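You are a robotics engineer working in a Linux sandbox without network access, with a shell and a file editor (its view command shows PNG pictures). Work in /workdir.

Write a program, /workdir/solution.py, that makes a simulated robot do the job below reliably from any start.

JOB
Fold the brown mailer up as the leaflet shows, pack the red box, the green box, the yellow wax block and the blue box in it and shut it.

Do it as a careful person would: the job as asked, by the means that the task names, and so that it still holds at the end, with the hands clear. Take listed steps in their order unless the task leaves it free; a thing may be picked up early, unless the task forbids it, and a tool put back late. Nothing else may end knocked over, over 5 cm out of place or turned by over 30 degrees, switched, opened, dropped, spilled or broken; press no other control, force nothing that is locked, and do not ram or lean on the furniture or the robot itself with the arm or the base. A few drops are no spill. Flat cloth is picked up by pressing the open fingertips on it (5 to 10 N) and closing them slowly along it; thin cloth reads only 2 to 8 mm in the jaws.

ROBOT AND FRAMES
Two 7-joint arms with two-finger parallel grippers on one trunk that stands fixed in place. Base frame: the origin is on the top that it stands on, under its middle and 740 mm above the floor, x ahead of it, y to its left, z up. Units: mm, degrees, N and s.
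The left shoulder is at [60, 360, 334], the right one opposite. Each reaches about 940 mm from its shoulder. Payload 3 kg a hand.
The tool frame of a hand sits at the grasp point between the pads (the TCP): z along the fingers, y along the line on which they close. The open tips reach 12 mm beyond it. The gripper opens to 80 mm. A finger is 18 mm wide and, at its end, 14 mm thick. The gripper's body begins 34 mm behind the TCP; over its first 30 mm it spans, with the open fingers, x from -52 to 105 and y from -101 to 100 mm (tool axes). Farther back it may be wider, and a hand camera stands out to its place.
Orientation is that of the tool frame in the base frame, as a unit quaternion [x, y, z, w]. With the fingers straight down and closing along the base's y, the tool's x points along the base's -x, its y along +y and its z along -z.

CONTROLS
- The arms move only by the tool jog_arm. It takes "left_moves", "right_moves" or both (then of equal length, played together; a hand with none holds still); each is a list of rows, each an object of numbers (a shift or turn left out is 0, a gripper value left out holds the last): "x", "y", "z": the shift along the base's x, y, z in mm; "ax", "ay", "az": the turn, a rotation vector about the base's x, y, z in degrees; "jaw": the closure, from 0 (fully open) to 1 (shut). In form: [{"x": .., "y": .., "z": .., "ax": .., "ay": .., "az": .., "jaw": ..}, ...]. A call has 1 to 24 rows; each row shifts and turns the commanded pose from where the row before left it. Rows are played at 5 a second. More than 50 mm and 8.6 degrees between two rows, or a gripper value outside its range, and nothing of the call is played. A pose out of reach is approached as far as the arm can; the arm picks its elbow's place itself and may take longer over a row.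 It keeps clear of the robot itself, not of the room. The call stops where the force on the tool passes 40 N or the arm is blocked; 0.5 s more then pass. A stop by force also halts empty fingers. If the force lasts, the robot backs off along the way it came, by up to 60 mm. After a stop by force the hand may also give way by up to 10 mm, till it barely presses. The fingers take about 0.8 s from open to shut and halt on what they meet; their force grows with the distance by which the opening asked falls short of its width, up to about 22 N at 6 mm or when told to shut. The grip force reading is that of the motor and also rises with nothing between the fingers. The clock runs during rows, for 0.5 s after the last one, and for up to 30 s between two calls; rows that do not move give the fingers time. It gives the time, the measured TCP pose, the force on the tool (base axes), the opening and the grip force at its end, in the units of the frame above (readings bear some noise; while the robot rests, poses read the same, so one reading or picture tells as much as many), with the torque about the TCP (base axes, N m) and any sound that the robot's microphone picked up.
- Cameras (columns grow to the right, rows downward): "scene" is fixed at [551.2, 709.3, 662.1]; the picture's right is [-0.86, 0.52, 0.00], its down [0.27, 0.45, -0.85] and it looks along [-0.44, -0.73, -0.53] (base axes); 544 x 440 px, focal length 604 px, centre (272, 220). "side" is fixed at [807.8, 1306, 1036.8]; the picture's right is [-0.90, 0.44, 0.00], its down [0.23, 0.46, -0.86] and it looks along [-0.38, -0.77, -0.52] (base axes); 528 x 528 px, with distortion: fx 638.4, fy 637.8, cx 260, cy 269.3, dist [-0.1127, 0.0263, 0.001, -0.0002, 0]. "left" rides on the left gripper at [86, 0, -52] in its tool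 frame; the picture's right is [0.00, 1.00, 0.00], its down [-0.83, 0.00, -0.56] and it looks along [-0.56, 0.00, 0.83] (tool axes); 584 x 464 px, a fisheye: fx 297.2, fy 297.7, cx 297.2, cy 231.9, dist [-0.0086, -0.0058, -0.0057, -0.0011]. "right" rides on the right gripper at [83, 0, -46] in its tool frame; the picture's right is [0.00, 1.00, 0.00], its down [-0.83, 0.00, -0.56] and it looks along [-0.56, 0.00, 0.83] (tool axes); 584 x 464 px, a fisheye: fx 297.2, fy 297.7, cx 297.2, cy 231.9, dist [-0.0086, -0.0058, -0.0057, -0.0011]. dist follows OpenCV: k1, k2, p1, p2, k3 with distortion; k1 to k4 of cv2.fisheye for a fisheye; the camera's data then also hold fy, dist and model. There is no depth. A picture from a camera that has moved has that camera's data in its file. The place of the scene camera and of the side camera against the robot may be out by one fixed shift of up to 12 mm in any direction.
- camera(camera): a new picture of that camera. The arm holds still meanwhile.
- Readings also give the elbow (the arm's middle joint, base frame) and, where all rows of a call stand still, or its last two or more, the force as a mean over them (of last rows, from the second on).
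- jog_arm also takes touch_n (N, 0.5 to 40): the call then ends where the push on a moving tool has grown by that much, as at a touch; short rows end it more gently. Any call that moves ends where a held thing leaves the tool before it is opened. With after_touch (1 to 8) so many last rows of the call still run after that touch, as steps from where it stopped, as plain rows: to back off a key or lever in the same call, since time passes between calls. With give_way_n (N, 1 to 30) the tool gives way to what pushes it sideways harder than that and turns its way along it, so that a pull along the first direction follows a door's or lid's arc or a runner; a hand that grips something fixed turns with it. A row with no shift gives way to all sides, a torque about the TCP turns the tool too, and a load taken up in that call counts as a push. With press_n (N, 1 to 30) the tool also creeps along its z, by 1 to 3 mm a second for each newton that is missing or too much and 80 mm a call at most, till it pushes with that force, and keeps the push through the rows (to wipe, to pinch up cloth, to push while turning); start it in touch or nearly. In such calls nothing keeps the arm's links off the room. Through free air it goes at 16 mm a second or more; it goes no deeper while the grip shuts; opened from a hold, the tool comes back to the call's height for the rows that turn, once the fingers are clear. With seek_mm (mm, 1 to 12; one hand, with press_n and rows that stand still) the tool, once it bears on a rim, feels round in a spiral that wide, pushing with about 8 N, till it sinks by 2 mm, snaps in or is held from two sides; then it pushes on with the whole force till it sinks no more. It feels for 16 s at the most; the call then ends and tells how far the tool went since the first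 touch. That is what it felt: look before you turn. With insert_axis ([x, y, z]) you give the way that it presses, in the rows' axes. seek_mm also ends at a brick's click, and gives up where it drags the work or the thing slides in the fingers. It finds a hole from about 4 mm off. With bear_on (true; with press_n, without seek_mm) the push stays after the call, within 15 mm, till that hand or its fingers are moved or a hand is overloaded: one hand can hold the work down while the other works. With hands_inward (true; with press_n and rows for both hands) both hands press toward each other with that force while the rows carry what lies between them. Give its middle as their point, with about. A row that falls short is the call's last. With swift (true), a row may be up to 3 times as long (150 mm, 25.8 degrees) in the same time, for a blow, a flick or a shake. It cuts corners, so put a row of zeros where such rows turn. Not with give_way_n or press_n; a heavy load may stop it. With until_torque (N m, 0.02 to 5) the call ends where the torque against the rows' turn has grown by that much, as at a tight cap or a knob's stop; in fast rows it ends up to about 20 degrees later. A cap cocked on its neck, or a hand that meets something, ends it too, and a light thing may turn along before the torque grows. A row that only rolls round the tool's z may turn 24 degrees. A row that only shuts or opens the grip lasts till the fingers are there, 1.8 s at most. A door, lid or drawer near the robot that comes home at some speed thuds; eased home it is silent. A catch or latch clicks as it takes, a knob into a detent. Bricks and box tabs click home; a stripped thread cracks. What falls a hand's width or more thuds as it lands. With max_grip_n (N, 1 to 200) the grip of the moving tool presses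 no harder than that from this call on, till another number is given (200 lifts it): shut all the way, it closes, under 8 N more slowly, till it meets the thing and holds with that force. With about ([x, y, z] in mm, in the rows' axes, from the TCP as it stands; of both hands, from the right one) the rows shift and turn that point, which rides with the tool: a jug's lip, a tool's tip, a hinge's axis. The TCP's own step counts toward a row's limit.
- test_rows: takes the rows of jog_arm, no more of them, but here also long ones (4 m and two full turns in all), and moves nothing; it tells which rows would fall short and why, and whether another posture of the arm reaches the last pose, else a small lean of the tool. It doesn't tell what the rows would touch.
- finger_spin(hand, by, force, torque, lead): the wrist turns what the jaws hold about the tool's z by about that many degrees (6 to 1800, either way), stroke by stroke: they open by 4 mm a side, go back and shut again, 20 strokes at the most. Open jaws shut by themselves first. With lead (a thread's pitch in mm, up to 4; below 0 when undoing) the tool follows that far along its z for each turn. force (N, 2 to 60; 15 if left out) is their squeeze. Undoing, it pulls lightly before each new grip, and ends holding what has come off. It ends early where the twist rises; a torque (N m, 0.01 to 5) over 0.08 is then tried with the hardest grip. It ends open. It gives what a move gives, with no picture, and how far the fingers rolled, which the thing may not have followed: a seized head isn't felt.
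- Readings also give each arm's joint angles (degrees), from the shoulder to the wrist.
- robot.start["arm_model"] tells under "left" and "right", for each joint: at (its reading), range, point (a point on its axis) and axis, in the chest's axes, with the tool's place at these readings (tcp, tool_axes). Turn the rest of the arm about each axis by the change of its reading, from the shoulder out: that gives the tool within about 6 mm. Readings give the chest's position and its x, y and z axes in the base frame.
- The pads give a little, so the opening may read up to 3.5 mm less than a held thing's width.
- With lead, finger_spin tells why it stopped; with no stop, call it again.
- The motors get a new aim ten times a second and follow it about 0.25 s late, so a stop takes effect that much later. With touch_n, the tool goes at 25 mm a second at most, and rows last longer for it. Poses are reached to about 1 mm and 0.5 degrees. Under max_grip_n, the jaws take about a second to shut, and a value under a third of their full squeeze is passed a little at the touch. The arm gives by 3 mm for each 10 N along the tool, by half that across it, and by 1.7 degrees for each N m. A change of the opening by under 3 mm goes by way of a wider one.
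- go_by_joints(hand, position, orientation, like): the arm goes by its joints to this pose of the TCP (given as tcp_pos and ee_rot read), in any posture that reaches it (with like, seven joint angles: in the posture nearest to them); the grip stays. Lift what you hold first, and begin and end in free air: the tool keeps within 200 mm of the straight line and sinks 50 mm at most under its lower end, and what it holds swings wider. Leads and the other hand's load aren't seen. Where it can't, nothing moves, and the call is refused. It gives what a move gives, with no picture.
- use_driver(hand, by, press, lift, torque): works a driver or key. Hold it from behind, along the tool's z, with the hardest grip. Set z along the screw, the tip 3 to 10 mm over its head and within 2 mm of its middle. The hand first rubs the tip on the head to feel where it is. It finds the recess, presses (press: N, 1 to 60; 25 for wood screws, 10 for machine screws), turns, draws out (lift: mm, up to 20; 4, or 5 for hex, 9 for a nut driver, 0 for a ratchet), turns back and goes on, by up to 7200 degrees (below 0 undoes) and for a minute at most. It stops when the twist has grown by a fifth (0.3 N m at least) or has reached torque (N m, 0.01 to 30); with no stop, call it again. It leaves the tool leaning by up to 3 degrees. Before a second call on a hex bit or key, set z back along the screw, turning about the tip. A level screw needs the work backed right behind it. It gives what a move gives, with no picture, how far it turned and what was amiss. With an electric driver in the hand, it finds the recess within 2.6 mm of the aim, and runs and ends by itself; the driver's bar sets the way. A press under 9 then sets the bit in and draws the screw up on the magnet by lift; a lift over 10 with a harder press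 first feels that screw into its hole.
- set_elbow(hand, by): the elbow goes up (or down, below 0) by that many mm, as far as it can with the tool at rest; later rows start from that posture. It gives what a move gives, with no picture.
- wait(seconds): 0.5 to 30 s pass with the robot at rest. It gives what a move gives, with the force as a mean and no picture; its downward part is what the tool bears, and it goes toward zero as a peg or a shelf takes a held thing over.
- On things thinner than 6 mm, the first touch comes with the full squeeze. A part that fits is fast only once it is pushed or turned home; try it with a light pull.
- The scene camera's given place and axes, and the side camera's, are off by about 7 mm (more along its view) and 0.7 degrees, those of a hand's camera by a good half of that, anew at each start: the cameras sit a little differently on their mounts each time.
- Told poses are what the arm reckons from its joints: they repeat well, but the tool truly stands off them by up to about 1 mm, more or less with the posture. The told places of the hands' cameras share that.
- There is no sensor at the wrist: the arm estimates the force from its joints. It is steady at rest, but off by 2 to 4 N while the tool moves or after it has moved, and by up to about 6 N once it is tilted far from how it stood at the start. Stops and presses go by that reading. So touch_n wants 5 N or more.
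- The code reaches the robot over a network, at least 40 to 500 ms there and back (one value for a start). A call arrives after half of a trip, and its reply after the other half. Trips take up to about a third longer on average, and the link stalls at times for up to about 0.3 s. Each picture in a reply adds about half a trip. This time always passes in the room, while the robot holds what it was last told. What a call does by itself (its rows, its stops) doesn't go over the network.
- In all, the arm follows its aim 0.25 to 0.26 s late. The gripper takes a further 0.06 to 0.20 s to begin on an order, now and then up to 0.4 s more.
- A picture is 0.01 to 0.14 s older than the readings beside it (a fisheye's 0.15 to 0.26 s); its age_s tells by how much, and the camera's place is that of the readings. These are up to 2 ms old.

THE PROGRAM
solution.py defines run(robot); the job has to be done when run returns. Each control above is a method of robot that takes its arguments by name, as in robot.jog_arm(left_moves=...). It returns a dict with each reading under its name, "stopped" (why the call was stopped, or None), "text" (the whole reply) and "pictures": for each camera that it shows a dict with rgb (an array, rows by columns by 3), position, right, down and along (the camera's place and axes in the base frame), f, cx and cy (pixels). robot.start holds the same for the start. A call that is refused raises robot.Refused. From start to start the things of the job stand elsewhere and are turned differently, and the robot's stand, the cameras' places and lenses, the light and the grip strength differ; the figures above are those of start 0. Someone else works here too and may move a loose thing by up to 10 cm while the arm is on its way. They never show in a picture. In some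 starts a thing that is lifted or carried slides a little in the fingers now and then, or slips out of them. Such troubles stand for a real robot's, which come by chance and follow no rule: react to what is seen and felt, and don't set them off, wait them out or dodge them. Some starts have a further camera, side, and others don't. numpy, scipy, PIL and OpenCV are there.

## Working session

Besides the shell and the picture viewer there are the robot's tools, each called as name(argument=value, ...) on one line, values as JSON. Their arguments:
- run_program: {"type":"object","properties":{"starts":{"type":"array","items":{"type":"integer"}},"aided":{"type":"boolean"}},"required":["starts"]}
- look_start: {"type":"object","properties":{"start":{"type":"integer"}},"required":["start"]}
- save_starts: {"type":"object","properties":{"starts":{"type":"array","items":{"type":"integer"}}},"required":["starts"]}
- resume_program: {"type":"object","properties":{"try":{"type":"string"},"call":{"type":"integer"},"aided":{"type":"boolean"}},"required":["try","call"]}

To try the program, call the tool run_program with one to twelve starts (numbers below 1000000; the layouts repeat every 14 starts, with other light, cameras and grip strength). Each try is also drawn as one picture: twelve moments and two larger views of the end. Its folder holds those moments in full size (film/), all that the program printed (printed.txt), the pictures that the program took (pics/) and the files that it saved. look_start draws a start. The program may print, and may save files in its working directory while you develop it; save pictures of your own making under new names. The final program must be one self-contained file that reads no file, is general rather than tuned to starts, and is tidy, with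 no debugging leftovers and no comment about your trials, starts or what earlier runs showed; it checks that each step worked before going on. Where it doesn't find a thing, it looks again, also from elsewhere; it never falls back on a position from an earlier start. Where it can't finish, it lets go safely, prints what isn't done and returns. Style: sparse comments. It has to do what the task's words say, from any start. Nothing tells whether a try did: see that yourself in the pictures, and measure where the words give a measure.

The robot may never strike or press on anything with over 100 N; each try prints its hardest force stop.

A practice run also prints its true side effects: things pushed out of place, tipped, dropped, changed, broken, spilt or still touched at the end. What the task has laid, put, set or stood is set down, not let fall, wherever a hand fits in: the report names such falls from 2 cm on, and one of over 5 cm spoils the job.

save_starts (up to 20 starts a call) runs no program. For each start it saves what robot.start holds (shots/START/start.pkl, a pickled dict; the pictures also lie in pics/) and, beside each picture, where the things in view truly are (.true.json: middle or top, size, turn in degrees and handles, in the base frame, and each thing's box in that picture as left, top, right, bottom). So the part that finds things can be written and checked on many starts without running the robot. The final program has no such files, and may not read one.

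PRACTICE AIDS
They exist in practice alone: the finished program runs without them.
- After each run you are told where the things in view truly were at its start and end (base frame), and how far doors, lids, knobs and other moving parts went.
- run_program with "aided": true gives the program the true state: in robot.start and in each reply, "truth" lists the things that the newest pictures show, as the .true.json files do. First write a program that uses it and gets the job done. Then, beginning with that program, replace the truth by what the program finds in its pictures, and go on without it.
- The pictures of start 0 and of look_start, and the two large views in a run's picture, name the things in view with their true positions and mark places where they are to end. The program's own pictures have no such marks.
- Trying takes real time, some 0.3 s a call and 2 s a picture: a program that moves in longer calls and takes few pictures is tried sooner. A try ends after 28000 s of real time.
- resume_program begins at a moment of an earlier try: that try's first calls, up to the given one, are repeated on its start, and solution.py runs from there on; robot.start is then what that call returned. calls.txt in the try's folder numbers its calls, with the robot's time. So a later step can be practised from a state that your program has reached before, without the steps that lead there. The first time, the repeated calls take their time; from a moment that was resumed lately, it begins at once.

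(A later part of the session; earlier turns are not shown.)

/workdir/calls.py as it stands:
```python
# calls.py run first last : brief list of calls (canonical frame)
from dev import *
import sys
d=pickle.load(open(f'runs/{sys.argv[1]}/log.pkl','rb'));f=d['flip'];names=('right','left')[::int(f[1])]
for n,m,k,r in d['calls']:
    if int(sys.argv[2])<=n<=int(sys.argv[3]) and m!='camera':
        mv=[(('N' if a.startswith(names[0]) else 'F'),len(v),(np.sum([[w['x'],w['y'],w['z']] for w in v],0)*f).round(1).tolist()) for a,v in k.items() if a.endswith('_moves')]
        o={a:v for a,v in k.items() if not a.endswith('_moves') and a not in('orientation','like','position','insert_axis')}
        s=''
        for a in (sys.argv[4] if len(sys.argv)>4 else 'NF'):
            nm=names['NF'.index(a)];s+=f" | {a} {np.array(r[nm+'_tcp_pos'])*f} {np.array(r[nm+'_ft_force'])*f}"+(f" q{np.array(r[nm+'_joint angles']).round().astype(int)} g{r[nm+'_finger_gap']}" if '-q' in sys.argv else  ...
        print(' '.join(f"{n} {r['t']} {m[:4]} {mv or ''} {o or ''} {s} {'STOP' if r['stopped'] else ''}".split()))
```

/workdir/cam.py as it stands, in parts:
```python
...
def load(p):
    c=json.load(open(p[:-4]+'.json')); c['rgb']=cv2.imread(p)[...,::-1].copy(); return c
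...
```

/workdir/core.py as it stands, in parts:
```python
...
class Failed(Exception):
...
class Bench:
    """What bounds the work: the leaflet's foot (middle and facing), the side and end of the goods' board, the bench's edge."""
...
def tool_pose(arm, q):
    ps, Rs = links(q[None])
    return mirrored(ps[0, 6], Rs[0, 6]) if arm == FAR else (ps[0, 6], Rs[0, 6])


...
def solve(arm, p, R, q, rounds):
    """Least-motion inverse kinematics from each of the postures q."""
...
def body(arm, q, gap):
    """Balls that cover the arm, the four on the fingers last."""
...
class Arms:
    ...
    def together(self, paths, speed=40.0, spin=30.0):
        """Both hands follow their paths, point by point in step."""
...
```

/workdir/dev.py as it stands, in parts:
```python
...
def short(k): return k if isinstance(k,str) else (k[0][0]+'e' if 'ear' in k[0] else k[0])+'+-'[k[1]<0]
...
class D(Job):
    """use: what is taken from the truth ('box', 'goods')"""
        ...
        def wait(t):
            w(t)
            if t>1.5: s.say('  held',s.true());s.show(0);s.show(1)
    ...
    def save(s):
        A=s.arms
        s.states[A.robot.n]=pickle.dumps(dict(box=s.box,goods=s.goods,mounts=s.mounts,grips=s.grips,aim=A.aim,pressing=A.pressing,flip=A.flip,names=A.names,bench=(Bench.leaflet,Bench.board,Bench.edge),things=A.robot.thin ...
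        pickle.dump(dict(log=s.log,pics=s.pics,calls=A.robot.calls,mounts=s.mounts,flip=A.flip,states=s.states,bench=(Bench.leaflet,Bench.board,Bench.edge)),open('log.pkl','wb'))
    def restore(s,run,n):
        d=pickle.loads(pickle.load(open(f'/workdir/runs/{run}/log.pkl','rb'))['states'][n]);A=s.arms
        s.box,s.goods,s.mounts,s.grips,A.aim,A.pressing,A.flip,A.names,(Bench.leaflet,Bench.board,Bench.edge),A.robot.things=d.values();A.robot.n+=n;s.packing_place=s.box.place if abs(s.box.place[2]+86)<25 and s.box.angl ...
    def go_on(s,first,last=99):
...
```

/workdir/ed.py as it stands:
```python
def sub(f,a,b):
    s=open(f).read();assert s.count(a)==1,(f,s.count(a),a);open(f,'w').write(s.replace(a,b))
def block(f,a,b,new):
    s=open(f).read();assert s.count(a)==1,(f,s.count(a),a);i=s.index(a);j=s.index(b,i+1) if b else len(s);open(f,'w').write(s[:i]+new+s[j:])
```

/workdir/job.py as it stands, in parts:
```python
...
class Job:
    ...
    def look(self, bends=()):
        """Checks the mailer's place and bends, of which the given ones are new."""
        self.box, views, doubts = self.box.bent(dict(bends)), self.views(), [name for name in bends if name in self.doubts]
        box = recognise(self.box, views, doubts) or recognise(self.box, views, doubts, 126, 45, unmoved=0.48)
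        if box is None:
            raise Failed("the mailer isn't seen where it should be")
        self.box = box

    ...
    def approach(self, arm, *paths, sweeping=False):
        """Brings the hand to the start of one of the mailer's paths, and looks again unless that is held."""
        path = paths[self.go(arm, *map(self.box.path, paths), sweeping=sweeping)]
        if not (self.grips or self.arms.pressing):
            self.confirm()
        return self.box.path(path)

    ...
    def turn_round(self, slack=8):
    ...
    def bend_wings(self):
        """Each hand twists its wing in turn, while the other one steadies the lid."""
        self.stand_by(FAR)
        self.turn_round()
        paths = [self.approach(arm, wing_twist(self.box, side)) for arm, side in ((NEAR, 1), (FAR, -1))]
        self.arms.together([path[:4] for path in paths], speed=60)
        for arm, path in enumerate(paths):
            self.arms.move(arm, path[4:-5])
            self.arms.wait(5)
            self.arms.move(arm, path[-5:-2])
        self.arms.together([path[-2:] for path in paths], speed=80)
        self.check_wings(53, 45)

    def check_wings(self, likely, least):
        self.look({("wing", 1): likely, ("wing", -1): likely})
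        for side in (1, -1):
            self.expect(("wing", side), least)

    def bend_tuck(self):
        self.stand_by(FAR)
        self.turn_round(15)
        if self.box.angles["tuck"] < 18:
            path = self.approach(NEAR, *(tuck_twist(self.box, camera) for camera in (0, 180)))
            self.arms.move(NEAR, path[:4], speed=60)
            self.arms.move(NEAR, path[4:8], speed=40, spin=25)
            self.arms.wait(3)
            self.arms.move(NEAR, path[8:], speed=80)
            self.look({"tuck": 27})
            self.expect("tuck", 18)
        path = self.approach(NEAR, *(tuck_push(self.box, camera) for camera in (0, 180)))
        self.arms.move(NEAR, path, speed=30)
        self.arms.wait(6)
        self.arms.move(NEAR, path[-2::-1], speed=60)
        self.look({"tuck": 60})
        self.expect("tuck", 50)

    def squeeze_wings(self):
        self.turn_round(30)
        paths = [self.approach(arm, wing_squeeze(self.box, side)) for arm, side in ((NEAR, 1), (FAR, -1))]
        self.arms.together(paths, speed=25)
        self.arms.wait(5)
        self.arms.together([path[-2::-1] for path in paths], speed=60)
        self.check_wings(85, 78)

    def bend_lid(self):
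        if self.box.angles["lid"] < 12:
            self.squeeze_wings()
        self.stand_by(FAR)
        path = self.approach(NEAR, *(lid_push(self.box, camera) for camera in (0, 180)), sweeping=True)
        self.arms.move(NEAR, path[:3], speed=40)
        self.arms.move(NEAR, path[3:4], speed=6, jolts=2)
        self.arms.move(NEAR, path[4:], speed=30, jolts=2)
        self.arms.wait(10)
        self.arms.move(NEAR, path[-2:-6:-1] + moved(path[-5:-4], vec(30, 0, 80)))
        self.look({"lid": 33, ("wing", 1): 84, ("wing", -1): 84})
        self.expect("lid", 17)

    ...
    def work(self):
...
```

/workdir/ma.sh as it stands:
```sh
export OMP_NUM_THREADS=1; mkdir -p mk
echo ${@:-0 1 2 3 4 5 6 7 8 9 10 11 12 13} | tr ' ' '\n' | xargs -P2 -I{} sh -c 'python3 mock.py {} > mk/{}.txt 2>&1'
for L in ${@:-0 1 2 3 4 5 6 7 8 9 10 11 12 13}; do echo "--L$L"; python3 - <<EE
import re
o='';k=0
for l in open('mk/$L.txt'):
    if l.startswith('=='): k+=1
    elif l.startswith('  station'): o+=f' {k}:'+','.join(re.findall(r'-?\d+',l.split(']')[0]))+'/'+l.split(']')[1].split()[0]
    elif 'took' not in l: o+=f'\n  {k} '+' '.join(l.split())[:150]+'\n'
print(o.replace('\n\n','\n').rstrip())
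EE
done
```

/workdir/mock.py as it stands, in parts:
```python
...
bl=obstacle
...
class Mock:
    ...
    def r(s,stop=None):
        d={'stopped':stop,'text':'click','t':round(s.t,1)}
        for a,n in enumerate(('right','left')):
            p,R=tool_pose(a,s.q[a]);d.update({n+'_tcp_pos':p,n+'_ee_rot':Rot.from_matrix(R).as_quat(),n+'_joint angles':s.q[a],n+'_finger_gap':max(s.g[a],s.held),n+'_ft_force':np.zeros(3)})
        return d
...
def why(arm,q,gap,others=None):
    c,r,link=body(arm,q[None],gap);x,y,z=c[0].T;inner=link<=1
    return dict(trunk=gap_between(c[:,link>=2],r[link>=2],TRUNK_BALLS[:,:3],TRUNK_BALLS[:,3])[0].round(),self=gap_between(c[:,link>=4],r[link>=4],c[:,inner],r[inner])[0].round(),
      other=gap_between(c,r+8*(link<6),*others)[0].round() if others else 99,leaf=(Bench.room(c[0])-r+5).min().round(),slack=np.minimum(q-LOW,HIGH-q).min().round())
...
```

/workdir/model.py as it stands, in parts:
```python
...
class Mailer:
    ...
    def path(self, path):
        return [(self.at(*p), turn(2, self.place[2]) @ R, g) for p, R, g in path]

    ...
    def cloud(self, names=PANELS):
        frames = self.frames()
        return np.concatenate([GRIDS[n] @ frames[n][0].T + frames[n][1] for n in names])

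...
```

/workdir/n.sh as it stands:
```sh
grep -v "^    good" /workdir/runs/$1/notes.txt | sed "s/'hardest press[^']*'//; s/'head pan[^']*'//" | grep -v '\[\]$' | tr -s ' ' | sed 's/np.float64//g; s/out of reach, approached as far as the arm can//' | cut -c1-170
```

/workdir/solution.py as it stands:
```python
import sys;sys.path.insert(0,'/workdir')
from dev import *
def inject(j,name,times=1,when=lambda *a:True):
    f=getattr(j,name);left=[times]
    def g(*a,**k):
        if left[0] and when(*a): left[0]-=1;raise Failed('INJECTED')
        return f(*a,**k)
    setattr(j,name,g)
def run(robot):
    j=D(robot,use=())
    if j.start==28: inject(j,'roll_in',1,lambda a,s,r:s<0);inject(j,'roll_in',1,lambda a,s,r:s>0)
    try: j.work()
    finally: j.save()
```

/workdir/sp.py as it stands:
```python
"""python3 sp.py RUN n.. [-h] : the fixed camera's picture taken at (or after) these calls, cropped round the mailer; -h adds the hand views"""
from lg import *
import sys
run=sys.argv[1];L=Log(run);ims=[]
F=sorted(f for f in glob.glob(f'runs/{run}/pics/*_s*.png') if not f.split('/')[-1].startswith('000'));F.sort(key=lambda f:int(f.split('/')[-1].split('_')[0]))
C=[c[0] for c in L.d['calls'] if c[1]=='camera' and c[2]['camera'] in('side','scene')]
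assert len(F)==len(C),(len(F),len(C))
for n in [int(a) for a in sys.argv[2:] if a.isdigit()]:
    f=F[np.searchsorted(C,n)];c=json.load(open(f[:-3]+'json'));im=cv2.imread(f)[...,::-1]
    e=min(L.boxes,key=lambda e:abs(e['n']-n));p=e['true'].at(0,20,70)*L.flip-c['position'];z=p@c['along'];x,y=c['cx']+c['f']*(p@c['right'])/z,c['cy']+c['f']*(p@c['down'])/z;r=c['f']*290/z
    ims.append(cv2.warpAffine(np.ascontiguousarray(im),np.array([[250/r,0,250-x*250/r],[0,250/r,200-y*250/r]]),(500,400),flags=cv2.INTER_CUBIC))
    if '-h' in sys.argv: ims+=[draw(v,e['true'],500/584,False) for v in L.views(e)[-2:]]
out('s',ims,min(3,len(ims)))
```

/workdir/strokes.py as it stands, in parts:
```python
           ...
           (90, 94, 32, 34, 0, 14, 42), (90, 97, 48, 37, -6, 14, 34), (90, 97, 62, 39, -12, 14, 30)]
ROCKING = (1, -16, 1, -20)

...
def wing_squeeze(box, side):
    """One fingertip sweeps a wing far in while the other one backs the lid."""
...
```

```bash
cd /workdir && export OMP_NUM_THREADS=1; cat > t.py <<'E'
from mock import *
for run,ns in (('080_start37',(237,238)),('080_start38',(219,220)),('075_start22',(186,246)),('078_start35',(239,))):
    d=pickle.load(open(f'runs/{run}/log.pkl','rb'));fl=d['flip'];names=('right','left')[::int(fl[1])];Bench.leaflet,Bench.board,Bench.edge=d['bench'];Bench.board=(*Bench.board,320)[:3]
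    B=[e for e in d['log'] if e['kind']=='box'];C={c[0]:c for c in d['calls']}
    for n in ns:
        r=[c for c in d['calls'] if c[0]<n and 'left_joint angles' in c[3]][-1][3];k=C[n][2];a=int('left_moves' in k);q=[np.array(r[x+'_joint angles']) for x in names];e=[e for e in B if e['n']<=n][-1]
        p,R=tool_pose(a,q[a]);o={};w={}
        for i,row in enumerate(k[names[a]+'_moves']):
            p=p+vec(row['x'],row['y'],row['z']);R=Rot.from_rotvec([row['ax'],row['ay'],row['az']],degrees=True).as_matrix()@R
            q[a]=solve(a,p,R,q[a][None],20)[0][0];c,rr,link=body(a,q[a][None],60)
            for nm in PANELS:
                dd=cKDTree(e['true'].cloud([nm])).query(c[0,link<6])[0]-rr[link<6];o[short(nm)]=min(o.get(short(nm),(99,)),(int(dd.min()),int(link[dd.argmin()]),i))
            for kk,v in why(a,q[a],60,bl(1-a,q[1-a],60)).items(): w[kk]=min(w.get(kk,999),int(v))
        print(run,n,w,{k:v for k,v in o.items() if v[0]<15},(q[a]-C[n][3][names[a]+'_joint angles']).round())
E
python3 t.py
```

```text
080_start37 237 {'trunk': 121, 'self': 106, 'other': 95, 'leaf': 86, 'slack': 5} {} [ 1. -0. -1.  0.  1. -1. -1.]
080_start37 238 {'trunk': 126, 'self': 79, 'other': 77, 'leaf': 91, 'slack': 11} {} [ 0.  0. -0. -0.  0.  0.  0.]
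080_start38 219 {'trunk': 187, 'self': 149, 'other': 90, 'leaf': 77, 'slack': 12} {} [ 1. -0. -1. -0.  1. -0. -0.]
080_start38 220 {'trunk': 165, 'self': 112, 'other': 81, 'leaf': 85, 'slack': 20} {'tuck': (14, 4, 3)} [-1. -0.  0.  0.  0.  0. -1.]
075_start22 186 {'trunk': 92, 'self': 175, 'other': 31, 'leaf': 11, 'slack': 8} {'tuck': (11, 4, 22)} [-1. -0.  0.  0. -0. -0.  0.]
075_start22 246 {'trunk': 124, 'self': 84, 'other': 74, 'leaf': 85, 'slack': 6} {} [ 1. -0. -1.  0.  1.  0. -1.]
078_start35 239 {'trunk': 121, 'self': 78, 'other': 74, 'leaf': 83, 'slack': 6} {} [ 1. -0. -1. -0.  0. -0.  0.]
```

```bash
cd /workdir && export OMP_NUM_THREADS=1; sed -i 's/if v\[0\]<15}/if v[0]<40}/; s/link<6/link<7/g' t.py; sed -i 's/int(link\[dd.argmin()\]),i))/int(link[dd.argmin()]),i,BALLS[min(dd.argmin(),len(BALLS)-1),1:4].astype(int).tolist()))/; s/for nm in PANELS:/for nm in ["lid","tuck",("wing",1),("wing",-1)]:/' t.py; python3 t.py
```

```text
080_start37 237 {'trunk': 121, 'self': 106, 'other': 95, 'leaf': 86, 'slack': 5} {'lid': (17, 6, 9, [0, -80, -56]), 'wing-': (-2, 6, 9, [90, 0, -58])} [ 1. -0. -1.  0.  1. -1. -1.]
080_start37 238 {'trunk': 126, 'self': 79, 'other': 77, 'leaf': 91, 'slack': 11} {'lid': (25, 6, 4, [-34, 0, -60]), 'tuck': (18, 4, 4, [0, 80, 0]), 'wing-': (16, 6, 4, [-34, 0, -60])} [ 0.  0. -0. -0.  0.  0.  0.]
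080_start38 219 {'trunk': 187, 'self': 149, 'other': 90, 'leaf': 77, 'slack': 12} {'lid': (18, 6, 9, [0, -80, -56]), 'wing-': (0, 6, 9, [90, 0, -58])} [ 1. -0. -1. -0.  1. -0. -0.]
080_start38 220 {'trunk': 165, 'self': 112, 'other': 81, 'leaf': 85, 'slack': 20} {'lid': (26, 6, 3, [-34, 0, -60]), 'tuck': (14, 4, 3, [0, 80, 0]), 'wing-': (15, 6, 3, [-34, 0, -60])} [-1. -0.  0.  0.  0.  0. -1.]
075_start22 186 {'trunk': 92, 'self': 175, 'other': 31, 'leaf': 11, 'slack': 8} {'lid': (21, 6, 7, [0, -80, -56]), 'tuck': (11, 4, 22, [0, 80, 0]), 'wing+': (1, 6, 7, [90, 0, -58])} [-1. -0.  0.  0. -0. -0.  0.]
075_start22 246 {'trunk': 124, 'self': 84, 'other': 74, 'leaf': 85, 'slack': 6} {'lid': (20, 6, 7, [0, -80, -56]), 'tuck': (22, 4, 22, [0, 80, 0]), 'wing-': (0, 6, 7, [90, 0, -58])} [ 1. -0. -1.  0.  1.  0. -1.]
078_start35 239 {'trunk': 121, 'self': 78, 'other': 74, 'leaf': 83, 'slack': 6} {'lid': (16, 6, 7, [0, -80, -56]), 'tuck': (15, 4, 22, [0, 80, 0]), 'wing-': (-3, 6, 7, [90, 0, -58])} [ 1. -0. -1. -0.  0. -0.  0.]
```

```bash
cd /workdir && export OMP_NUM_THREADS=1; python3 - <<'E'
from ed import *
block('job.py',"    def squeeze_wings(self","    def bend_lid",'''    def squeeze_wings(self):
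        for enough in (82, 81, 78):
            self.turn_round(30)
            paths = [self.approach(arm, wing_squeeze(self.box, side)) for arm, side in ((NEAR, 1), (FAR, -1))]
            self.arms.together(paths, speed=25)
            self.arms.wait(5)
            self.arms.together([path[-2::-1] for path in paths], speed=60)
            if self.wings(85) >= enough:
                return
        raise Failed("the wings don't stay bent in")

''')
block('job.py',"        self.check_wings(53, 45)","    def bend_tuck",'''        if self.wings(53) < 45:
            raise Failed("the wings don't stay bent")

    def wings(self, likely):
        """Looks at the wings and returns the lesser bend."""
        self.look({("wing", 1): likely, ("wing", -1): likely})
        return min(self.box.angles["wing", side] for side in (1, -1))

''')
sub('dev.py',"A.robot.n+=n;","A.robot.n+=n;s.latched={x for x in(1,-1) if s.box.angles['inner',x]>80};s.mounts=[np.r_[m,np.zeros(6)][:12] for m in s.mounts];")
E
cat > s_dev.py <<'E'
import sys;sys.path.insert(0,'/workdir')
from dev import *
def run(robot):
    j=D(robot,use=())
    if j.start in (41,51): job.ROCKING=(1,-5)
    try: j.work()
    finally: j.save()
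E
cp s_dev.py solution.py
sed -i "s/d={'stopped':stop,'text':'click'/d={'stopped':stop,'text':'click'*bool(stop)/" mock.py; ./ma.sh 13 4
```

```text
--L13
 2:241,-165,80/12.0 3:225,-130,222/12.0 4:280,-183,88/12.0 6:287,-30,126/12.0 7:260,-105,112/12.0 9:265,-101,88/12.0
  9 MOCK tight 212 F -5 30 [272. -8.5 42.6] [ 37. 26. 21. 133. -12. 48. -116.] {'other': -5}
  9 MOCK tight 213 F -5 41 [272. -8.5 42.6] [ 37. 26. 21. 133. -12. 48. -116.] {'other': -5}
  9 MOCK tight 214 F -6 40 [272. -8.5 112.6] [ 35. 16. 25. 134. -7. 56. -119.] {'other': -6}
 10:238,-45,-86/7.4
  18 The mailer is folded, packed and shut.
  18 852.0 387
--L4
 2:66,-110,-96/7.5 2:114,-143,-96/12.0 2:179,-155,-96/12.0 3:210,-120,78/7.7
  3 way [([210.0, -120.0, 78.0], 5)]
  3 steered [ 174.6 -161.8 -44. ]
  3 way [([156.0, -179.0, -25.0], 5), ([210.0, -120.0, 78.0], 5)]
  3 steered [ 190.7 -107.2 25.1]
  3 way [([210.0, -120.0, 78.0], 5)]
  3 steered [ 193.3 -109. 72. ]
 3:214,-132,72/7.7 4:250,-161,94/12.0 6:205,0,102/7.3
  6 way [([205.0, 0.0, 102.0], 1)]
  6 way [([205.0, 0.0, 102.0], 1)]
 7:267,-131,106/11.9 8:260,-108,112/10.0 9:265,-101,88/12.0
  9 MOCK tight 318 F -5 30 [272.3 -8.4 43.1] [ 26. 28. 31. 132. -20. 49. -110.] {'other': -5}
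  9 MOCK tight 319 F -5 42 [272.5 -8.3 43.2] [ 26. 28. 31. 132. -20. 49. -110.] {'other': -5}
  9 MOCK tight 320 F -5 40 [272.5 -8.3 113.2] [ 23. 18. 37. 134. -12. 57. -116.] {'other': -5}
 10:238,-45,-86/7.4
  18 The mailer is folded, packed and shut.
  18 1073.6 491
```

```bash
cd /workdir && sed -i 's/ROCKING = (1, -16, 1, -20)/ROCKING = (1, -16, 1, -17)/' strokes.py
```

```text
(no output)
```

run_program(starts=[41,44,46,51], aided=true)

```text
start 41: the program ran to its end; ended at 962 s after 501 calls; force stops 4, the hardest at 52 N; side effects: mailer left inner is still touched; picture: runs/081_start41/film.png
truly, at the start (base frame, mm): brown mailer middle [128.0, -183.0, 2.0], turned 80.0 degrees; red box middle [73.0, 188.0, 22.0], turned 90.0 degrees; brown mailer inside top [124.0, -183.0, 3.0], turned 80.0 degrees; green box middle [5.0, 188.0, 22.0], turned 90.0 degrees; yellow wax block middle [205.0, 187.0, 21.0], turned 90.0 degrees; blue box middle [140.0, 188.0, 21.0], turned 90.0 degrees
truly, at the end (base frame, mm): brown mailer middle [256.0, -82.0, 40.0], turned 109.0 degrees; red box middle [73.0, 188.0, 22.0], turned 90.0 degrees; brown mailer inside top [253.0, -83.0, 41.0], turned 109.0 degrees; green box middle [5.0, 188.0, 22.0], turned 90.0 degrees; yellow wax block middle [205.0, 187.0, 21.0], turned 90.0 degrees; blue box middle [140.0, 188.0, 21.0], turned 90.0 degrees; brown mailer left inner wall middle [289.0, -177.0, 160.0], turned to 47.3 degrees (shut 90.0, open 0.0); brown mailer left wall top middle [297.0, -201.0, 138.0], turned to 32.6 degrees (shut 90.0, open 0.0); brown mailer left outer wall middle [292.0, -187.0, 107.0], turned to 40.2 degrees (shut 90.0, open 0.0); brown mailer left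 back ear middle [243.0, -172.0, 110.0], turned to 88.8 degrees (shut 90.0, open 0.0); brown mailer tuck flap middle [124.0, -46.0, 231.0], turned to -32.6 degrees (shut 90.0, open 0.0); brown mailer left front ear middle [321.0, -149.0, 110.0], turned to 82.3 degrees (shut 90.0, open 0.0); brown mailer left lid wing middle [195.0, -167.0, 199.0], turned to -0.2 degrees (shut 90.0, open 0.0); brown mailer lid middle [160.0, -66.0, 155.0], turned to 2.7 degrees (shut 90.0, open 0.0); brown mailer right lid wing middle [126.0, 35.0, 113.0], turned to 0.9 degrees (shut 90.0, open 0.0); brown mailer back wall middle [186.0, -94.0, 69.0], turned to 78.7 degrees (shut 90.0, open 0.0)
truly, parts that move: brown mailer front wall turns from 90 (shut) to 0 (open) degrees: 0 at the start, -0.1 to 144.1 on the way, 83.1 at the end; brown mailer right front ear turns from 90 (shut) to 0 (open) degrees: -0 at the start, -21.6 to 144.1 on the way, 82.8 at the end; brown mailer left front ear turns from 90 (shut) to 0 (open) degrees: -0 at the start, -20.8 to 141.4 on the way, 82.3 at the end; brown mailer right outer wall turns from 90 (shut) to 0 (open) degrees: 0 at the start, 0 to 90.4 on the way, 44.3 at the end; brown mailer right wall top turns from 90 (shut) to 0 (open) degrees: 0 at the start, 0 to 11.6 on the way, 0.6 at the end; brown mailer right inner wall turns from 90 (shut) to 0 (open) degrees: 0 at the start, 0 to 10.7 on the way, 0.7 at the end; brown mailer left outer wall turns from 90 (shut) to 0 (open) degrees: 0 at the start, 0 to 90.5 on the way, 40.2 at the end; brown mailer right back ear turns from 90 (shut) to 0 (open) degrees: 0 at the start, -5.1 to 142.3 on the way, 81.8 at the end
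While rolling a side wall in, the tabs didn't click; trying again.
While rolling a side wall in, the tabs didn't click; trying again.
While rolling a side wall in, the tabs didn't click; trying again.
Stopped: the right arm stopped in row 4 (right hand): the force on the tool passed its limit at 47 N (the readings are from after the stop); the commanded pose is now the measured one. Not done: rolling a side wall in, turning the mailer for packing, packing the red box, packing the green box, packing the yellow wax block, packing the blue box, bending the wings, bending the tuck flap, leading the wings in, shutting the lid.

start 44: the program ran to its end; ended at 1290 s after 687 calls; force stops 0; side effects: none; picture: runs/081_start44/film.png
truly, at the start (base frame, mm): brown mailer middle [174.0, -150.0, 2.0], turned 71.0 degrees; red box middle [69.0, 198.0, 22.0], turned 80.0 degrees; brown mailer inside top [170.0, -148.0, 3.0], turned 71.0 degrees; green box middle [2.0, 210.0, 22.0], turned 80.0 degrees; yellow wax block middle [199.0, 175.0, 21.0], turned 80.0 degrees; blue box middle [135.0, 187.0, 21.0], turned 80.0 degrees; brown mailer right front ear middle [305.0, -59.0, 2.0], turned to -0.0 degrees (shut 90.0, open 0.0); brown mailer front wall middle [264.0, -181.0, 2.0], turned to 0.0 degrees (shut 90.0, open 0.0); brown mailer right inner wall middle [241.0, 43.0, 2.0], turned to 0.0 degrees (shut 90.0, open 0.0); brown mailer right wall top middle [230.0, 11.0, 2.0], turned to 0.0 degrees (shut 90.0, open 0.0); brown mailer right outer wall middle [218.0, -22.0, 2.0], turned to 0.0 degrees (shut 90.0, open 0.0)
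truly, at the end (base frame, mm): brown mailer middle [224.0, -40.0, 2.0], turned -86.0 degrees; brown mailer left wall top middle [218.0, 60.0, 65.0], turned to 79.9 degrees (shut 90.0, open 0.0); brown mailer left lid wing middle [219.0, 51.0, 39.0], turned to 92.5 degrees (shut 90.0, open 0.0); brown mailer back wall middle [288.0, -36.0, 33.0], turned to 91.2 degrees (shut 90.0, open 0.0); brown mailer lid middle [225.0, -40.0, 62.0], turned to 90.9 degrees (shut 90.0, open 0.0); brown mailer left inner wall middle [218.0, 56.0, 35.0], turned to 99.4 degrees (shut 90.0, open 0.0); brown mailer left outer wall middle [218.0, 63.0, 33.0], turned to 89.6 degrees (shut 90.0, open 0.0); brown mailer right wall top middle [231.0, -140.0, 65.0], turned to 79.9 degrees (shut 90.0, open 0.0); brown mailer front wall middle [158.0, -44.0, 33.0], turned to 85.8 degrees (shut 90.0, open 0.0); brown mailer tuck flap middle [163.0, -44.0, 32.0], turned to 88.6 degrees (shut 90.0, open 0.0); brown mailer right lid wing middle [230.0, -132.0, 39.0], turned to 89.1 degrees (shut 90.0, open 0.0); brown mailer right inner wall middle [231.0, -136.0, 35.0], turned to 99.3 degrees (shut 90.0, open 0.0); brown mailer right front ear middle [193.0, -142.0, 34.0], turned to 89.5 degrees (shut 90.0, open 0.0); brown mailer right outer wall middle [231.0, -143.0, 33.0], turned to 89.6 degrees (shut 90.0, open 0.0); order board middle [106.0, 192.0, 6.0], turned 80.0 degrees
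truly, parts that move: brown mailer right front ear turns from 90 (shut) to 0 (open) degrees: -0 at the start, -24.6 to 140.4 on the way, 89.5 at the end; brown mailer front wall turns from 90 (shut) to 0 (open) degrees: 0 at the start, 0 to 145.2 on the way, 85.8 at the end; brown mailer right inner wall turns from 90 (shut) to 0 (open) degrees: 0 at the start, 0 to 111.2 on the way, 99.3 at the end; brown mailer right wall top turns from 90 (shut) to 0 (open) degrees: 0 at the start, 0 to 98.1 on the way, 79.9 at the end; brown mailer right outer wall turns from 90 (shut) to 0 (open) degrees: 0 at the start, -0.1 to 90.4 on the way, 89.6 at the end; brown mailer left front ear turns from 90 (shut) to 0 (open) degrees: -0 at the start, -23.5 to 138.5 on the way, 89.5 at the end; brown mailer left outer wall turns from 90 (shut) to 0 (open) degrees: 0 at the start, 0 to 90.5 on the way, 89.6 at the end; brown mailer back wall turns from 90 (shut) to 0 (open) degrees: -0 at the start, -0.1 to 137 on the way, 91.2 at the end
While packing the blue box, the right arm stopped (right hand): the held thing left the tool; the commanded pose is now the measured one; trying again.
The mailer is folded, packed and shut.

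start 46: the program ran to its end; ended at 1594 s after 782 calls; force stops 4, the hardest at 40 N; side effects: none; picture: runs/081_start46/film.png
truly, at the start (base frame, mm): brown mailer middle [50.0, 169.0, 2.0], turned -84.0 degrees; red box middle [141.0, -206.0, 22.0], turned -87.0 degrees; brown mailer inside top [54.0, 170.0, 3.0], turned -84.0 degrees; green box middle [209.0, -203.0, 22.0], turned -87.0 degrees; yellow wax block middle [10.0, -212.0, 21.0], turned -87.0 degrees; blue box middle [74.0, -209.0, 21.0], turned -87.0 degrees; mailer leaflet middle [522.0, 81.0, 133.0], turned -79.0 degrees; teal t-shirt middle [426.0, -388.0, 35.0], its own corners (two of the hem, then the upper outer ends) [[431.0, -307.0, 2.0], [449.0, -383.0, 1.0], [328.0, -404.0, 1.0], [499.0, -327.0, 3.0]], the middle of its top edge [374.0, -480.0, 2.0], 17% lying open; yellow cloth middle [338.0, -612.0, 13.0], its own corners [[389.0, -664.0, 5.0], [432.0, -559.0, 1.0], [262.0, -519.0, 1.0], [246.0, -716.0, 1.0]], 40% lying open
truly, at the end (base frame, mm): brown mailer right wall top middle [218.0, -54.0, 65.0], turned to 79.5 degrees (shut 90.0, open 0.0); brown mailer right lid wing middle [220.0, -46.0, 39.0], turned to 89.1 degrees (shut 90.0, open 0.0); brown mailer lid middle [230.0, 45.0, 62.0], turned to 91.6 degrees (shut 90.0, open 0.0); brown mailer back wall middle [293.0, 39.0, 33.0], turned to 90.5 degrees (shut 90.0, open 0.0); brown mailer right inner wall middle [219.0, -50.0, 35.0], turned to 99.8 degrees (shut 90.0, open 0.0); brown mailer right outer wall middle [218.0, -57.0, 33.0], turned to 89.6 degrees (shut 90.0, open 0.0); brown mailer right front ear middle [181.0, -50.0, 34.0], turned to 89.5 degrees (shut 90.0, open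 0.0); brown mailer left wall top middle [240.0, 145.0, 65.0], turned to 82.2 degrees (shut 90.0, open 0.0); brown mailer front wall middle [163.0, 53.0, 33.0], turned to 85.5 degrees (shut 90.0, open 0.0); brown mailer tuck flap middle [168.0, 52.0, 32.0], turned to 87.8 degrees (shut 90.0, open 0.0); mailer leaflet middle [535.0, 82.0, 133.0], turned -80.0 degrees; brown mailer left lid wing middle [240.0, 137.0, 39.0], turned to 89.1 degrees (shut 90.0, open 0.0); brown mailer left inner wall middle [240.0, 141.0, 34.0], turned to 97.1 degrees (shut 90.0, open 0.0); brown mailer left front ear middle [203.0, 149.0, 34.0], turned to 89.5 degrees (shut 90.0, open 0.0); brown mailer left outer wall middle [240.0, 148.0, 33.0], turned to 89.6 degrees (shut 90.0, open 0.0); order board middle [104.0, -207.0, 6.0], turned -87.0 degrees
truly, parts that move: brown mailer tuck flap turns from 90 (shut) to 0 (open) degrees: -0 at the start, -2.3 to 105 on the way, 87.8 at the end; brown mailer lid turns from 90 (shut) to 0 (open) degrees: 0 at the start, -35.7 to 91.7 on the way, 91.6 at the end; brown mailer right lid wing turns from 90 (shut) to 0 (open) degrees: 0 at the start, -1 to 147.5 on the way, 89.1 at the end; brown mailer left lid wing turns from 90 (shut) to 0 (open) degrees: 0 at the start, 0 to 147.6 on the way, 89.1 at the end; brown mailer back wall turns from 90 (shut) to 0 (open) degrees: -0 at the start, -0 to 135.5 on the way, 90.5 at the end; brown mailer right back ear turns from 90 (shut) to 0 (open) degrees: 0 at the start, -2.3 to 142.6 on the way, 89.6 at the end; brown mailer left back ear turns from 90 (shut) to 0 (open) degrees: 0 at the start, -2.3 to 142.7 on the way, 89.5 at the end; brown mailer right outer wall turns from 90 (shut) to 0 (open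) degrees: 0 at the start, 0 to 90.8 on the way, 89.6 at the end
The mailer is folded, packed and shut.

start 51: the program ran to its end; ended at 1093 s after 485 calls; force stops 6, the hardest at 47 N; side effects: none; picture: runs/081_start51/film.png
truly, at the start (base frame, mm): brown mailer middle [174.0, -145.0, 2.0], turned 95.0 degrees; red box middle [72.0, 197.0, 22.0], turned 83.0 degrees; brown mailer inside top [170.0, -145.0, 3.0], turned 95.0 degrees; green box middle [4.0, 205.0, 22.0], turned 83.0 degrees; yellow wax block middle [203.0, 181.0, 21.0], turned 83.0 degrees; blue box middle [138.0, 189.0, 21.0], turned 83.0 degrees; brown mailer right front ear middle [256.0, -8.0, 2.0], turned to -0.0 degrees (shut 90.0, open 0.0); brown mailer front wall middle [268.0, -136.0, 2.0], turned to 0.0 degrees (shut 90.0, open 0.0)
truly, at the end (base frame, mm): brown mailer middle [476.0, -392.0, -636.0], turned 150.0 degrees; red box middle [72.0, 197.0, 22.0], turned 83.0 degrees; brown mailer inside top [478.0, -389.0, -635.0], turned 150.0 degrees; green box middle [4.0, 205.0, 22.0], turned 83.0 degrees; yellow wax block middle [203.0, 181.0, 21.0], turned 83.0 degrees; blue box middle [138.0, 189.0, 21.0], turned 83.0 degrees; order board middle [108.0, 193.0, 6.0], turned 83.0 degrees
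truly, parts that move: brown mailer right front ear turns from 90 (shut) to 0 (open) degrees: -0 at the start, -20.5 to 142.2 on the way, 83.1 at the end; brown mailer front wall turns from 90 (shut) to 0 (open) degrees: 0 at the start, 0 to 143.7 on the way, 84.1 at the end; brown mailer left front ear turns from 90 (shut) to 0 (open) degrees: -0 at the start, -19.9 to 141.5 on the way, 82.6 at the end; brown mailer left outer wall turns from 90 (shut) to 0 (open) degrees: 0 at the start, 0 to 90.7 on the way, 30.3 at the end; brown mailer left wall top turns from 90 (shut) to 0 (open) degrees: 0 at the start, 0 to 98.2 on the way, 38.9 at the end; brown mailer left inner wall turns from 90 (shut) to 0 (open) degrees: 0 at the start, 0 to 118.3 on the way, 52.1 at the end; brown mailer right outer wall turns from 90 (shut) to 0 (open) degrees: 0 at the start, -0.2 to 90.1 on the way, 44.1 at the end; brown mailer back wall turns from 90 (shut) to 0 (open) degrees: -0 at the start, -0.1 to 137.2 on the way, 74.9 at the end
While rolling a side wall in, the tabs didn't click; trying again.
While rolling a side wall in, the tabs didn't click; trying again.
While rolling a side wall in, the right arm stopped in row 4 (right hand): the force on the tool passed its limit at 47 N (the readings are from after the stop); the commanded pose is now the measured one; trying again.
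Stopped: the mailer isn't found. Not done: rolling a side wall in, turning the mailer for packing, packing the red box, packing the green box, packing the yellow wax block, packing the blue box, bending the wings, bending the tuck flap, leading the wings in, shutting the lid.
```

```bash
cd /workdir; for s in 41 51; do ./n.sh 081_start$s | grep -v "^ [NF] " | cut -c1-170 | awk '/== rolling/{f=1} f' | grep -v "^ saw \[.*0\.[6-9]"; done
```

```text
== rolling a side wall in 259
#266 t544 steer/bring/present/first_roll [ 260. -104. 112.] lid=-3
#275 t559 unpinch/first_roll/roll [ 259. -102. 112.] fe-=90 be-=96 outer-=90 rim-=42 inner-=12
#283 t568 approach/first_roll/roll [ 259. -102. 112.] tuck=-14
#288 t574 first_roll/roll [ 259. -102. 112.] be-=90
#303 t601 roll [258. -97. 110.] back=85 lid=-1 rim-=70 inner-=109
WITHDRAW the tabs didn't click
#322 t626 find_mailer [258. -97. 110.] outer+=46
#327 t654 pinch/steer/bring [258. -97. 110.] 
#333 t662 steer/bring/present/first_roll [ 260. -105. 112.] 
#341 t674 unpinch/first_roll/roll [ 261. -105. 112.] tilt3 
 saw NONE
#342 t674 unpinch/first_roll/roll [ 261. -105. 112.] tilt3 
 saw [ 1.9 -1.5 -0.3] 0.48
#351 t694 approach/first_roll/roll [ 260. -106. 111.] tilt4 back=83
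#356 t700 first_roll/roll [ 260. -106. 111.] tilt4 
 saw NONE
#357 t700 first_roll/roll [ 260. -106. 111.] tilt4 
#372 t734 roll [ 261. -107. 108.] back=80 lid=3 fe-=84 be-=81 outer-=52 rim-=43 inner-=67
WITHDRAW the tabs didn't click
#391 t760 find_mailer [ 261. -107. 108.] 
#396 t791 pinch/steer/bring [ 261. -107. 108.] 
#402 t799 steer/bring/present/first_roll [ 245. -108. 118.] back=77
#410 t811 unpinch/first_roll/roll [ 245. -107. 118.] fe-=89 be-=151 outer-=83 rim-=54 inner-=55
 saw NONE
#411 t811 unpinch/first_roll/roll [ 245. -107. 118.] 
 saw [ 1.8 -0.5 0.2] back=5 tuck=-4 0.54
#420 t832 approach/first_roll/roll [ 245. -107. 118.] back=92 lid=-2 be-=143 rim-=56 inner-=53
#425 t839 first_roll/roll [ 245. -107. 118.] wing+=2 be-=140
 saw [-0.5 -1.4 0. ] 0.59
 ! 426 jog_arm ['stopped in row 3 (right hand): force at 52 N']
 ! 428 jog_arm ['stopped in row 1 (right hand): the held thing left the tool']
#442 t864 roll [ 250. -106. 113.] back=79 lid=3 tuck=-36 fe-=84 be-=87 outer-=52 rim-=44 inner-=69
WITHDRAW the tabs didn't click
#461 t890 find_mailer [ 250. -106. 113.] 
#466 t912 pinch/steer/bring [ 250. -106. 113.] 
#472 t920 steer/bring/present/first_roll [ 250. -105. 113.] back=77 wing+=1
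 ! 475 jog_arm ['stopped in row 15 (right hand): force at 44 N']
#481 t934 unpinch/first_roll/roll [247. -98. 114.] be-=89 outer-=61 rim-=48 inner-=60
#489 t942 approach/first_roll/roll [245. -96. 114.] outer-=58
#494 t949 first_roll/roll [253. -89. 110.] outer-=55
 ! 495 jog_arm ['stopped in row 8 (right hand): force at 45 N']
 ! 496 jog_arm ['stopped in row 4 (right hand): force at 47 N']
WITHDRAW None
== rolling a side wall in 266
#273 t617 steer/bring/present/first_roll [ 260. -105. 112.] 
#282 t634 unpinch/first_roll/roll [ 259. -104. 112.] fe-=92 be-=97 outer-=90 rim-=43 inner-=12
#290 t644 approach/first_roll/roll [ 258. -104. 112.] tuck=-14 fe-=90
#295 t652 first_roll/roll [ 259. -103. 112.] be-=90
#310 t680 roll [260. -99. 107.] back=85 rim-=70 inner-=109
WITHDRAW the tabs didn't click
#329 t710 find_mailer [260. -99. 107.] outer+=45
#334 t737 pinch/steer/bring [260. -99. 107.] 
#340 t746 steer/bring/present/first_roll [ 260. -106. 112.] 
#348 t760 unpinch/first_roll/roll [ 261. -106. 111.] tilt3 
 saw NONE
#349 t760 unpinch/first_roll/roll [ 261. -106. 111.] tilt3 
 saw [ 1.5 -0.4 0.4] 0.49
#357 t781 approach/first_roll/roll [ 261. -107. 111.] tilt3 back=83
#362 t788 first_roll/roll [ 261. -107. 111.] tilt3 
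 saw NONE
#363 t788 first_roll/roll [ 261. -107. 111.] tilt3 
 saw [ 0.5 -0.5 -0.2] lid=4 0.56
#378 t824 roll [ 263. -108. 107.] back=80 lid=3 fe-=84 be-=82 outer-=52 rim-=42 inner-=68
WITHDRAW the tabs didn't click
#396 t852 find_mailer [ 263. -108. 107.] 
#401 t879 pinch/steer/bring [ 263. -108. 107.] 
#407 t888 steer/bring/present/first_roll [ 260. -106. 112.] back=76
 ! 410 jog_arm ['stopped in row 15 (right hand): force at 42 N']
#416 t903 unpinch/first_roll/roll [256. -98. 112.] fe-=86 be-=85 outer-=62 rim-=47 inner-=61
#424 t914 approach/first_roll/roll [254. -94. 113.] back=77 outer-=58
#429 t922 first_roll/roll [265. -86. 107.] outer-=54
 ! 430 jog_arm ['stopped in row 8 (right hand): force at 42 N']
 ! 431 jog_arm ['stopped in row 4 (right hand): force at 47 N']
WITHDRAW the right arm stopped in row 4 (right hand): the force on the tool passed its limit at 47 N (the readings are from after the stop); the commanded pose is now the
 ! 439 go_by_joints ['heard: thud']
#451 t956 find_mailer [ 476. -392. 150.] tilt136 front=84 back=75 lid=0 fe-=83 outer-=30 rim-=39 inner-=52
 saw NONE
#466 t1007 find_mailer [ 476. -392. 150.] tilt136 
 saw NONE
#481 t1057 find_mailer [ 476. -392. 150.] tilt136 
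 saw NONE
WITHDRAW None
```

```bash
cd /workdir && python3 calls.py 081_start41 289 302 NF -q | cut -c1-130; python3 calls.py 081_start41 358 371 N -q | cut -c1-130;  python3 - <<'E'
import pickle
d=pickle.load(open('runs/081_start41/log.pkl','rb'))
for c in d['calls']:
    if c[0] in (295,): print(c[3]['text'][:400])
E
python3 sp.py 081_start41 303 322 372 -h
```

```text
289 580.3 jog_ [('N', 16, [-4.5, 8.7, -65.1])] | N [ 296.4 -187.4 43.3] [-3.1 0.7 0.5] q[ 29 9 7 162 -20 27 -148] g28.6 | F [172.4
290 582.1 jog_ [('N', 2, [0.0, 0.0, 0.0])] | N [ 297.2 -187. 44.4] [2.3 0.4 5.5] q[ 29 9 7 162 -19 27 -148] g12.3 | F [172.2 7.5 1
291 584.4 jog_ [('N', 6, [0.0, 0.0, 0.0])] | N [ 296.7 -187.4 43.8] [-1.3 1.6 4.3] q[ 19 8 16 165 4 21 -172] g9.0 | F [172.5 7.5 1
292 585.7 jog_ [('N', 3, [0.0, 0.0, 0.0])] | N [ 296.7 -187.2 43.4] [-2.3 -2. 5.9] q[ 23 8 11 164 -7 22 -161] g9.9 | F [172.1 7.6 
293 588.7 jog_ [('N', 3, [0.0, 0.0, 0.0])] {'max_grip_n': 200} | N [ 296.7 -187.2 43.4] [-2.3 1.6 -2.4] q[ 23 8 12 164 -6 22 -162]
294 589.9 jog_ [('N', 3, [0.0, 0.0, 70.0])] | N [ 296.1 -186.9 112.9] [-0.6 0.2 -0.3] q[ 24 -8 14 166 1 37 -166] g60.5 | F [172.5 
295 591.5 jog_ [('N', 5, [-18.5, -7.5, -25.0])] | N [ 277.2 -194.7 87.7] [-1.7 1.1 -0.9] q[ 25 -3 11 165 9 37 -174] g0.0 | F [172.
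296 594.0 jog_ [('N', 15, [0.0, 0.0, -18.0])] {'touch_n': 16} | N [ 278.1 -194.7 83. ] [-2.7 1.4 0.5] q[ 25 -2 11 165 8 36 -174] g
297 595.6 wait {'seconds': 1} | N [ 278.1 -194.7 83. ] [-1.9 1.8 -0.2] q[ 25 -2 11 165 8 36 -174] g0.0 | F [172.5 7.8 147. ] [0.4 
298 596.5 jog_ [('N', 2, [0.0, 0.0, 40.0])] | N [ 277.5 -194.8 122.6] [-0.9 1.2 -2.4] q[ 25 -11 11 166 9 45 -174] g0.0 | F [172.5 
299 599.5 jog_ [('F', 12, [-35.7, 33.7, 129.9])] | N [ 277.7 -194.8 122.3] [-1.9 1.7 -2.4] q[ 25 -11 11 166 9 45 -174] g0.0 | F [1
300 600.6 wait {'seconds': 0.5} | N [ 277.7 -194.8 122.3] [-1.7 1.4 -2.6] q[ 25 -11 11 166 9 45 -174] g0.0 | F [137.3 41.7 276.9] 
358 715.3 jog_ [('N', 8, [-15.0, 33.5, 9.1])] | N [ 297.4 -191.7 42.4] [ 0. -0.7 -2.1] q[ 93 14 -48 163 12 25 -170] g27.9
359 716.7 jog_ [('N', 2, [0.0, 0.0, 0.0])] | N [ 298.2 -191.2 43. ] [ 1.7 2.1 -0.7] q[ 92 14 -48 163 12 25 -170] g12.5
360 718.5 jog_ [('N', 6, [0.0, 0.0, 0.0])] | N [ 297.8 -191.5 42.5] [-1.2 0.1 3.6] q[ 77 11 -36 164 30 23 -190] g8.8
361 720.2 jog_ [('N', 3, [0.0, 0.0, 0.0])] | N [ 297.7 -191.4 43.3] [-1.9 -1. 2.5] q[ 82 11 -40 164 21 23 -180] g9.7
362 722.2 jog_ [('N', 3, [0.0, 0.0, 0.0])] {'max_grip_n': 200} | N [ 298.1 -191.5 42.8] [-2.8 0.2 -1.7] q[ 83 12 -41 164 20 24 -17
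363 723.4 jog_ [('N', 3, [0.0, 0.0, 70.0])] | N [ 297.6 -192. 112. ] [-0.5 0.5 -2.1] q[ 86 -14 -56 165 -22 39 -150] g60.1
364 725.0 jog_ [('N', 5, [-18.7, -7.2, -25.0])] | N [ 279.3 -198.9 87.2] [-1.9 1.8 0.8] q[ 97 -7 -65 166 -3 37 -166] g0.0
365 727.2 jog_ [('N', 15, [0.0, 0.0, -18.0])] {'touch_n': 16} | N [ 280.1 -197.7 83.3] [-0.7 2.5 2.3] q[ 99 -5 -66 166 0 36 -168] 
366 728.8 wait {'seconds': 1} | N [ 280.2 -198.1 83.2] [-0.9 3.3 2.4] q[ 98 -5 -66 166 -1 36 -167] g0.0
367 729.8 jog_ [('N', 2, [0.0, 0.0, 40.0])] | N [ 279. -198.7 123.1] [-0.5 1.1 -1.7] q[ 86 -19 -58 166 -17 46 -155] g0.0
368 732.5 jog_ [('F', 11, [-34.7, 34.7, 130.8])] | N [ 278.9 -198.7 122.9] [-0.2 0. -3.4] q[ 86 -19 -58 166 -17 46 -155] g0.0
369 733.6 wait {'seconds': 0.5} | N [ 278.9 -198.7 122.9] [-0.3 0.1 -3.5] q[ 86 -19 -58 166 -17 46 -155] g0.0
t: 591.5
left_tcp_pos: [172.5, 7.8, 147.0]
left_ee_rot: [0.552, 0.823, -0.108, -0.073]
left_ft_force: [0.4, 1.5, -0.1]
left_ft_torque: [-0.11, -0.07, 0.1]
left_finger_gap: 79.9
left_finger_force: 0.1
left_joint angles: [72.9, -8.0, -3.1, 160.4, 29.9, 30.4, -24.1]
left_elbow: [75.0, 325.0, 658.1]
right_tcp_pos: [277.2, -194.7, 87.7]
right_ee_rot: [0.966, 0.189, -0.172, 0.034]
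right_ft_force: [-1.7,
```

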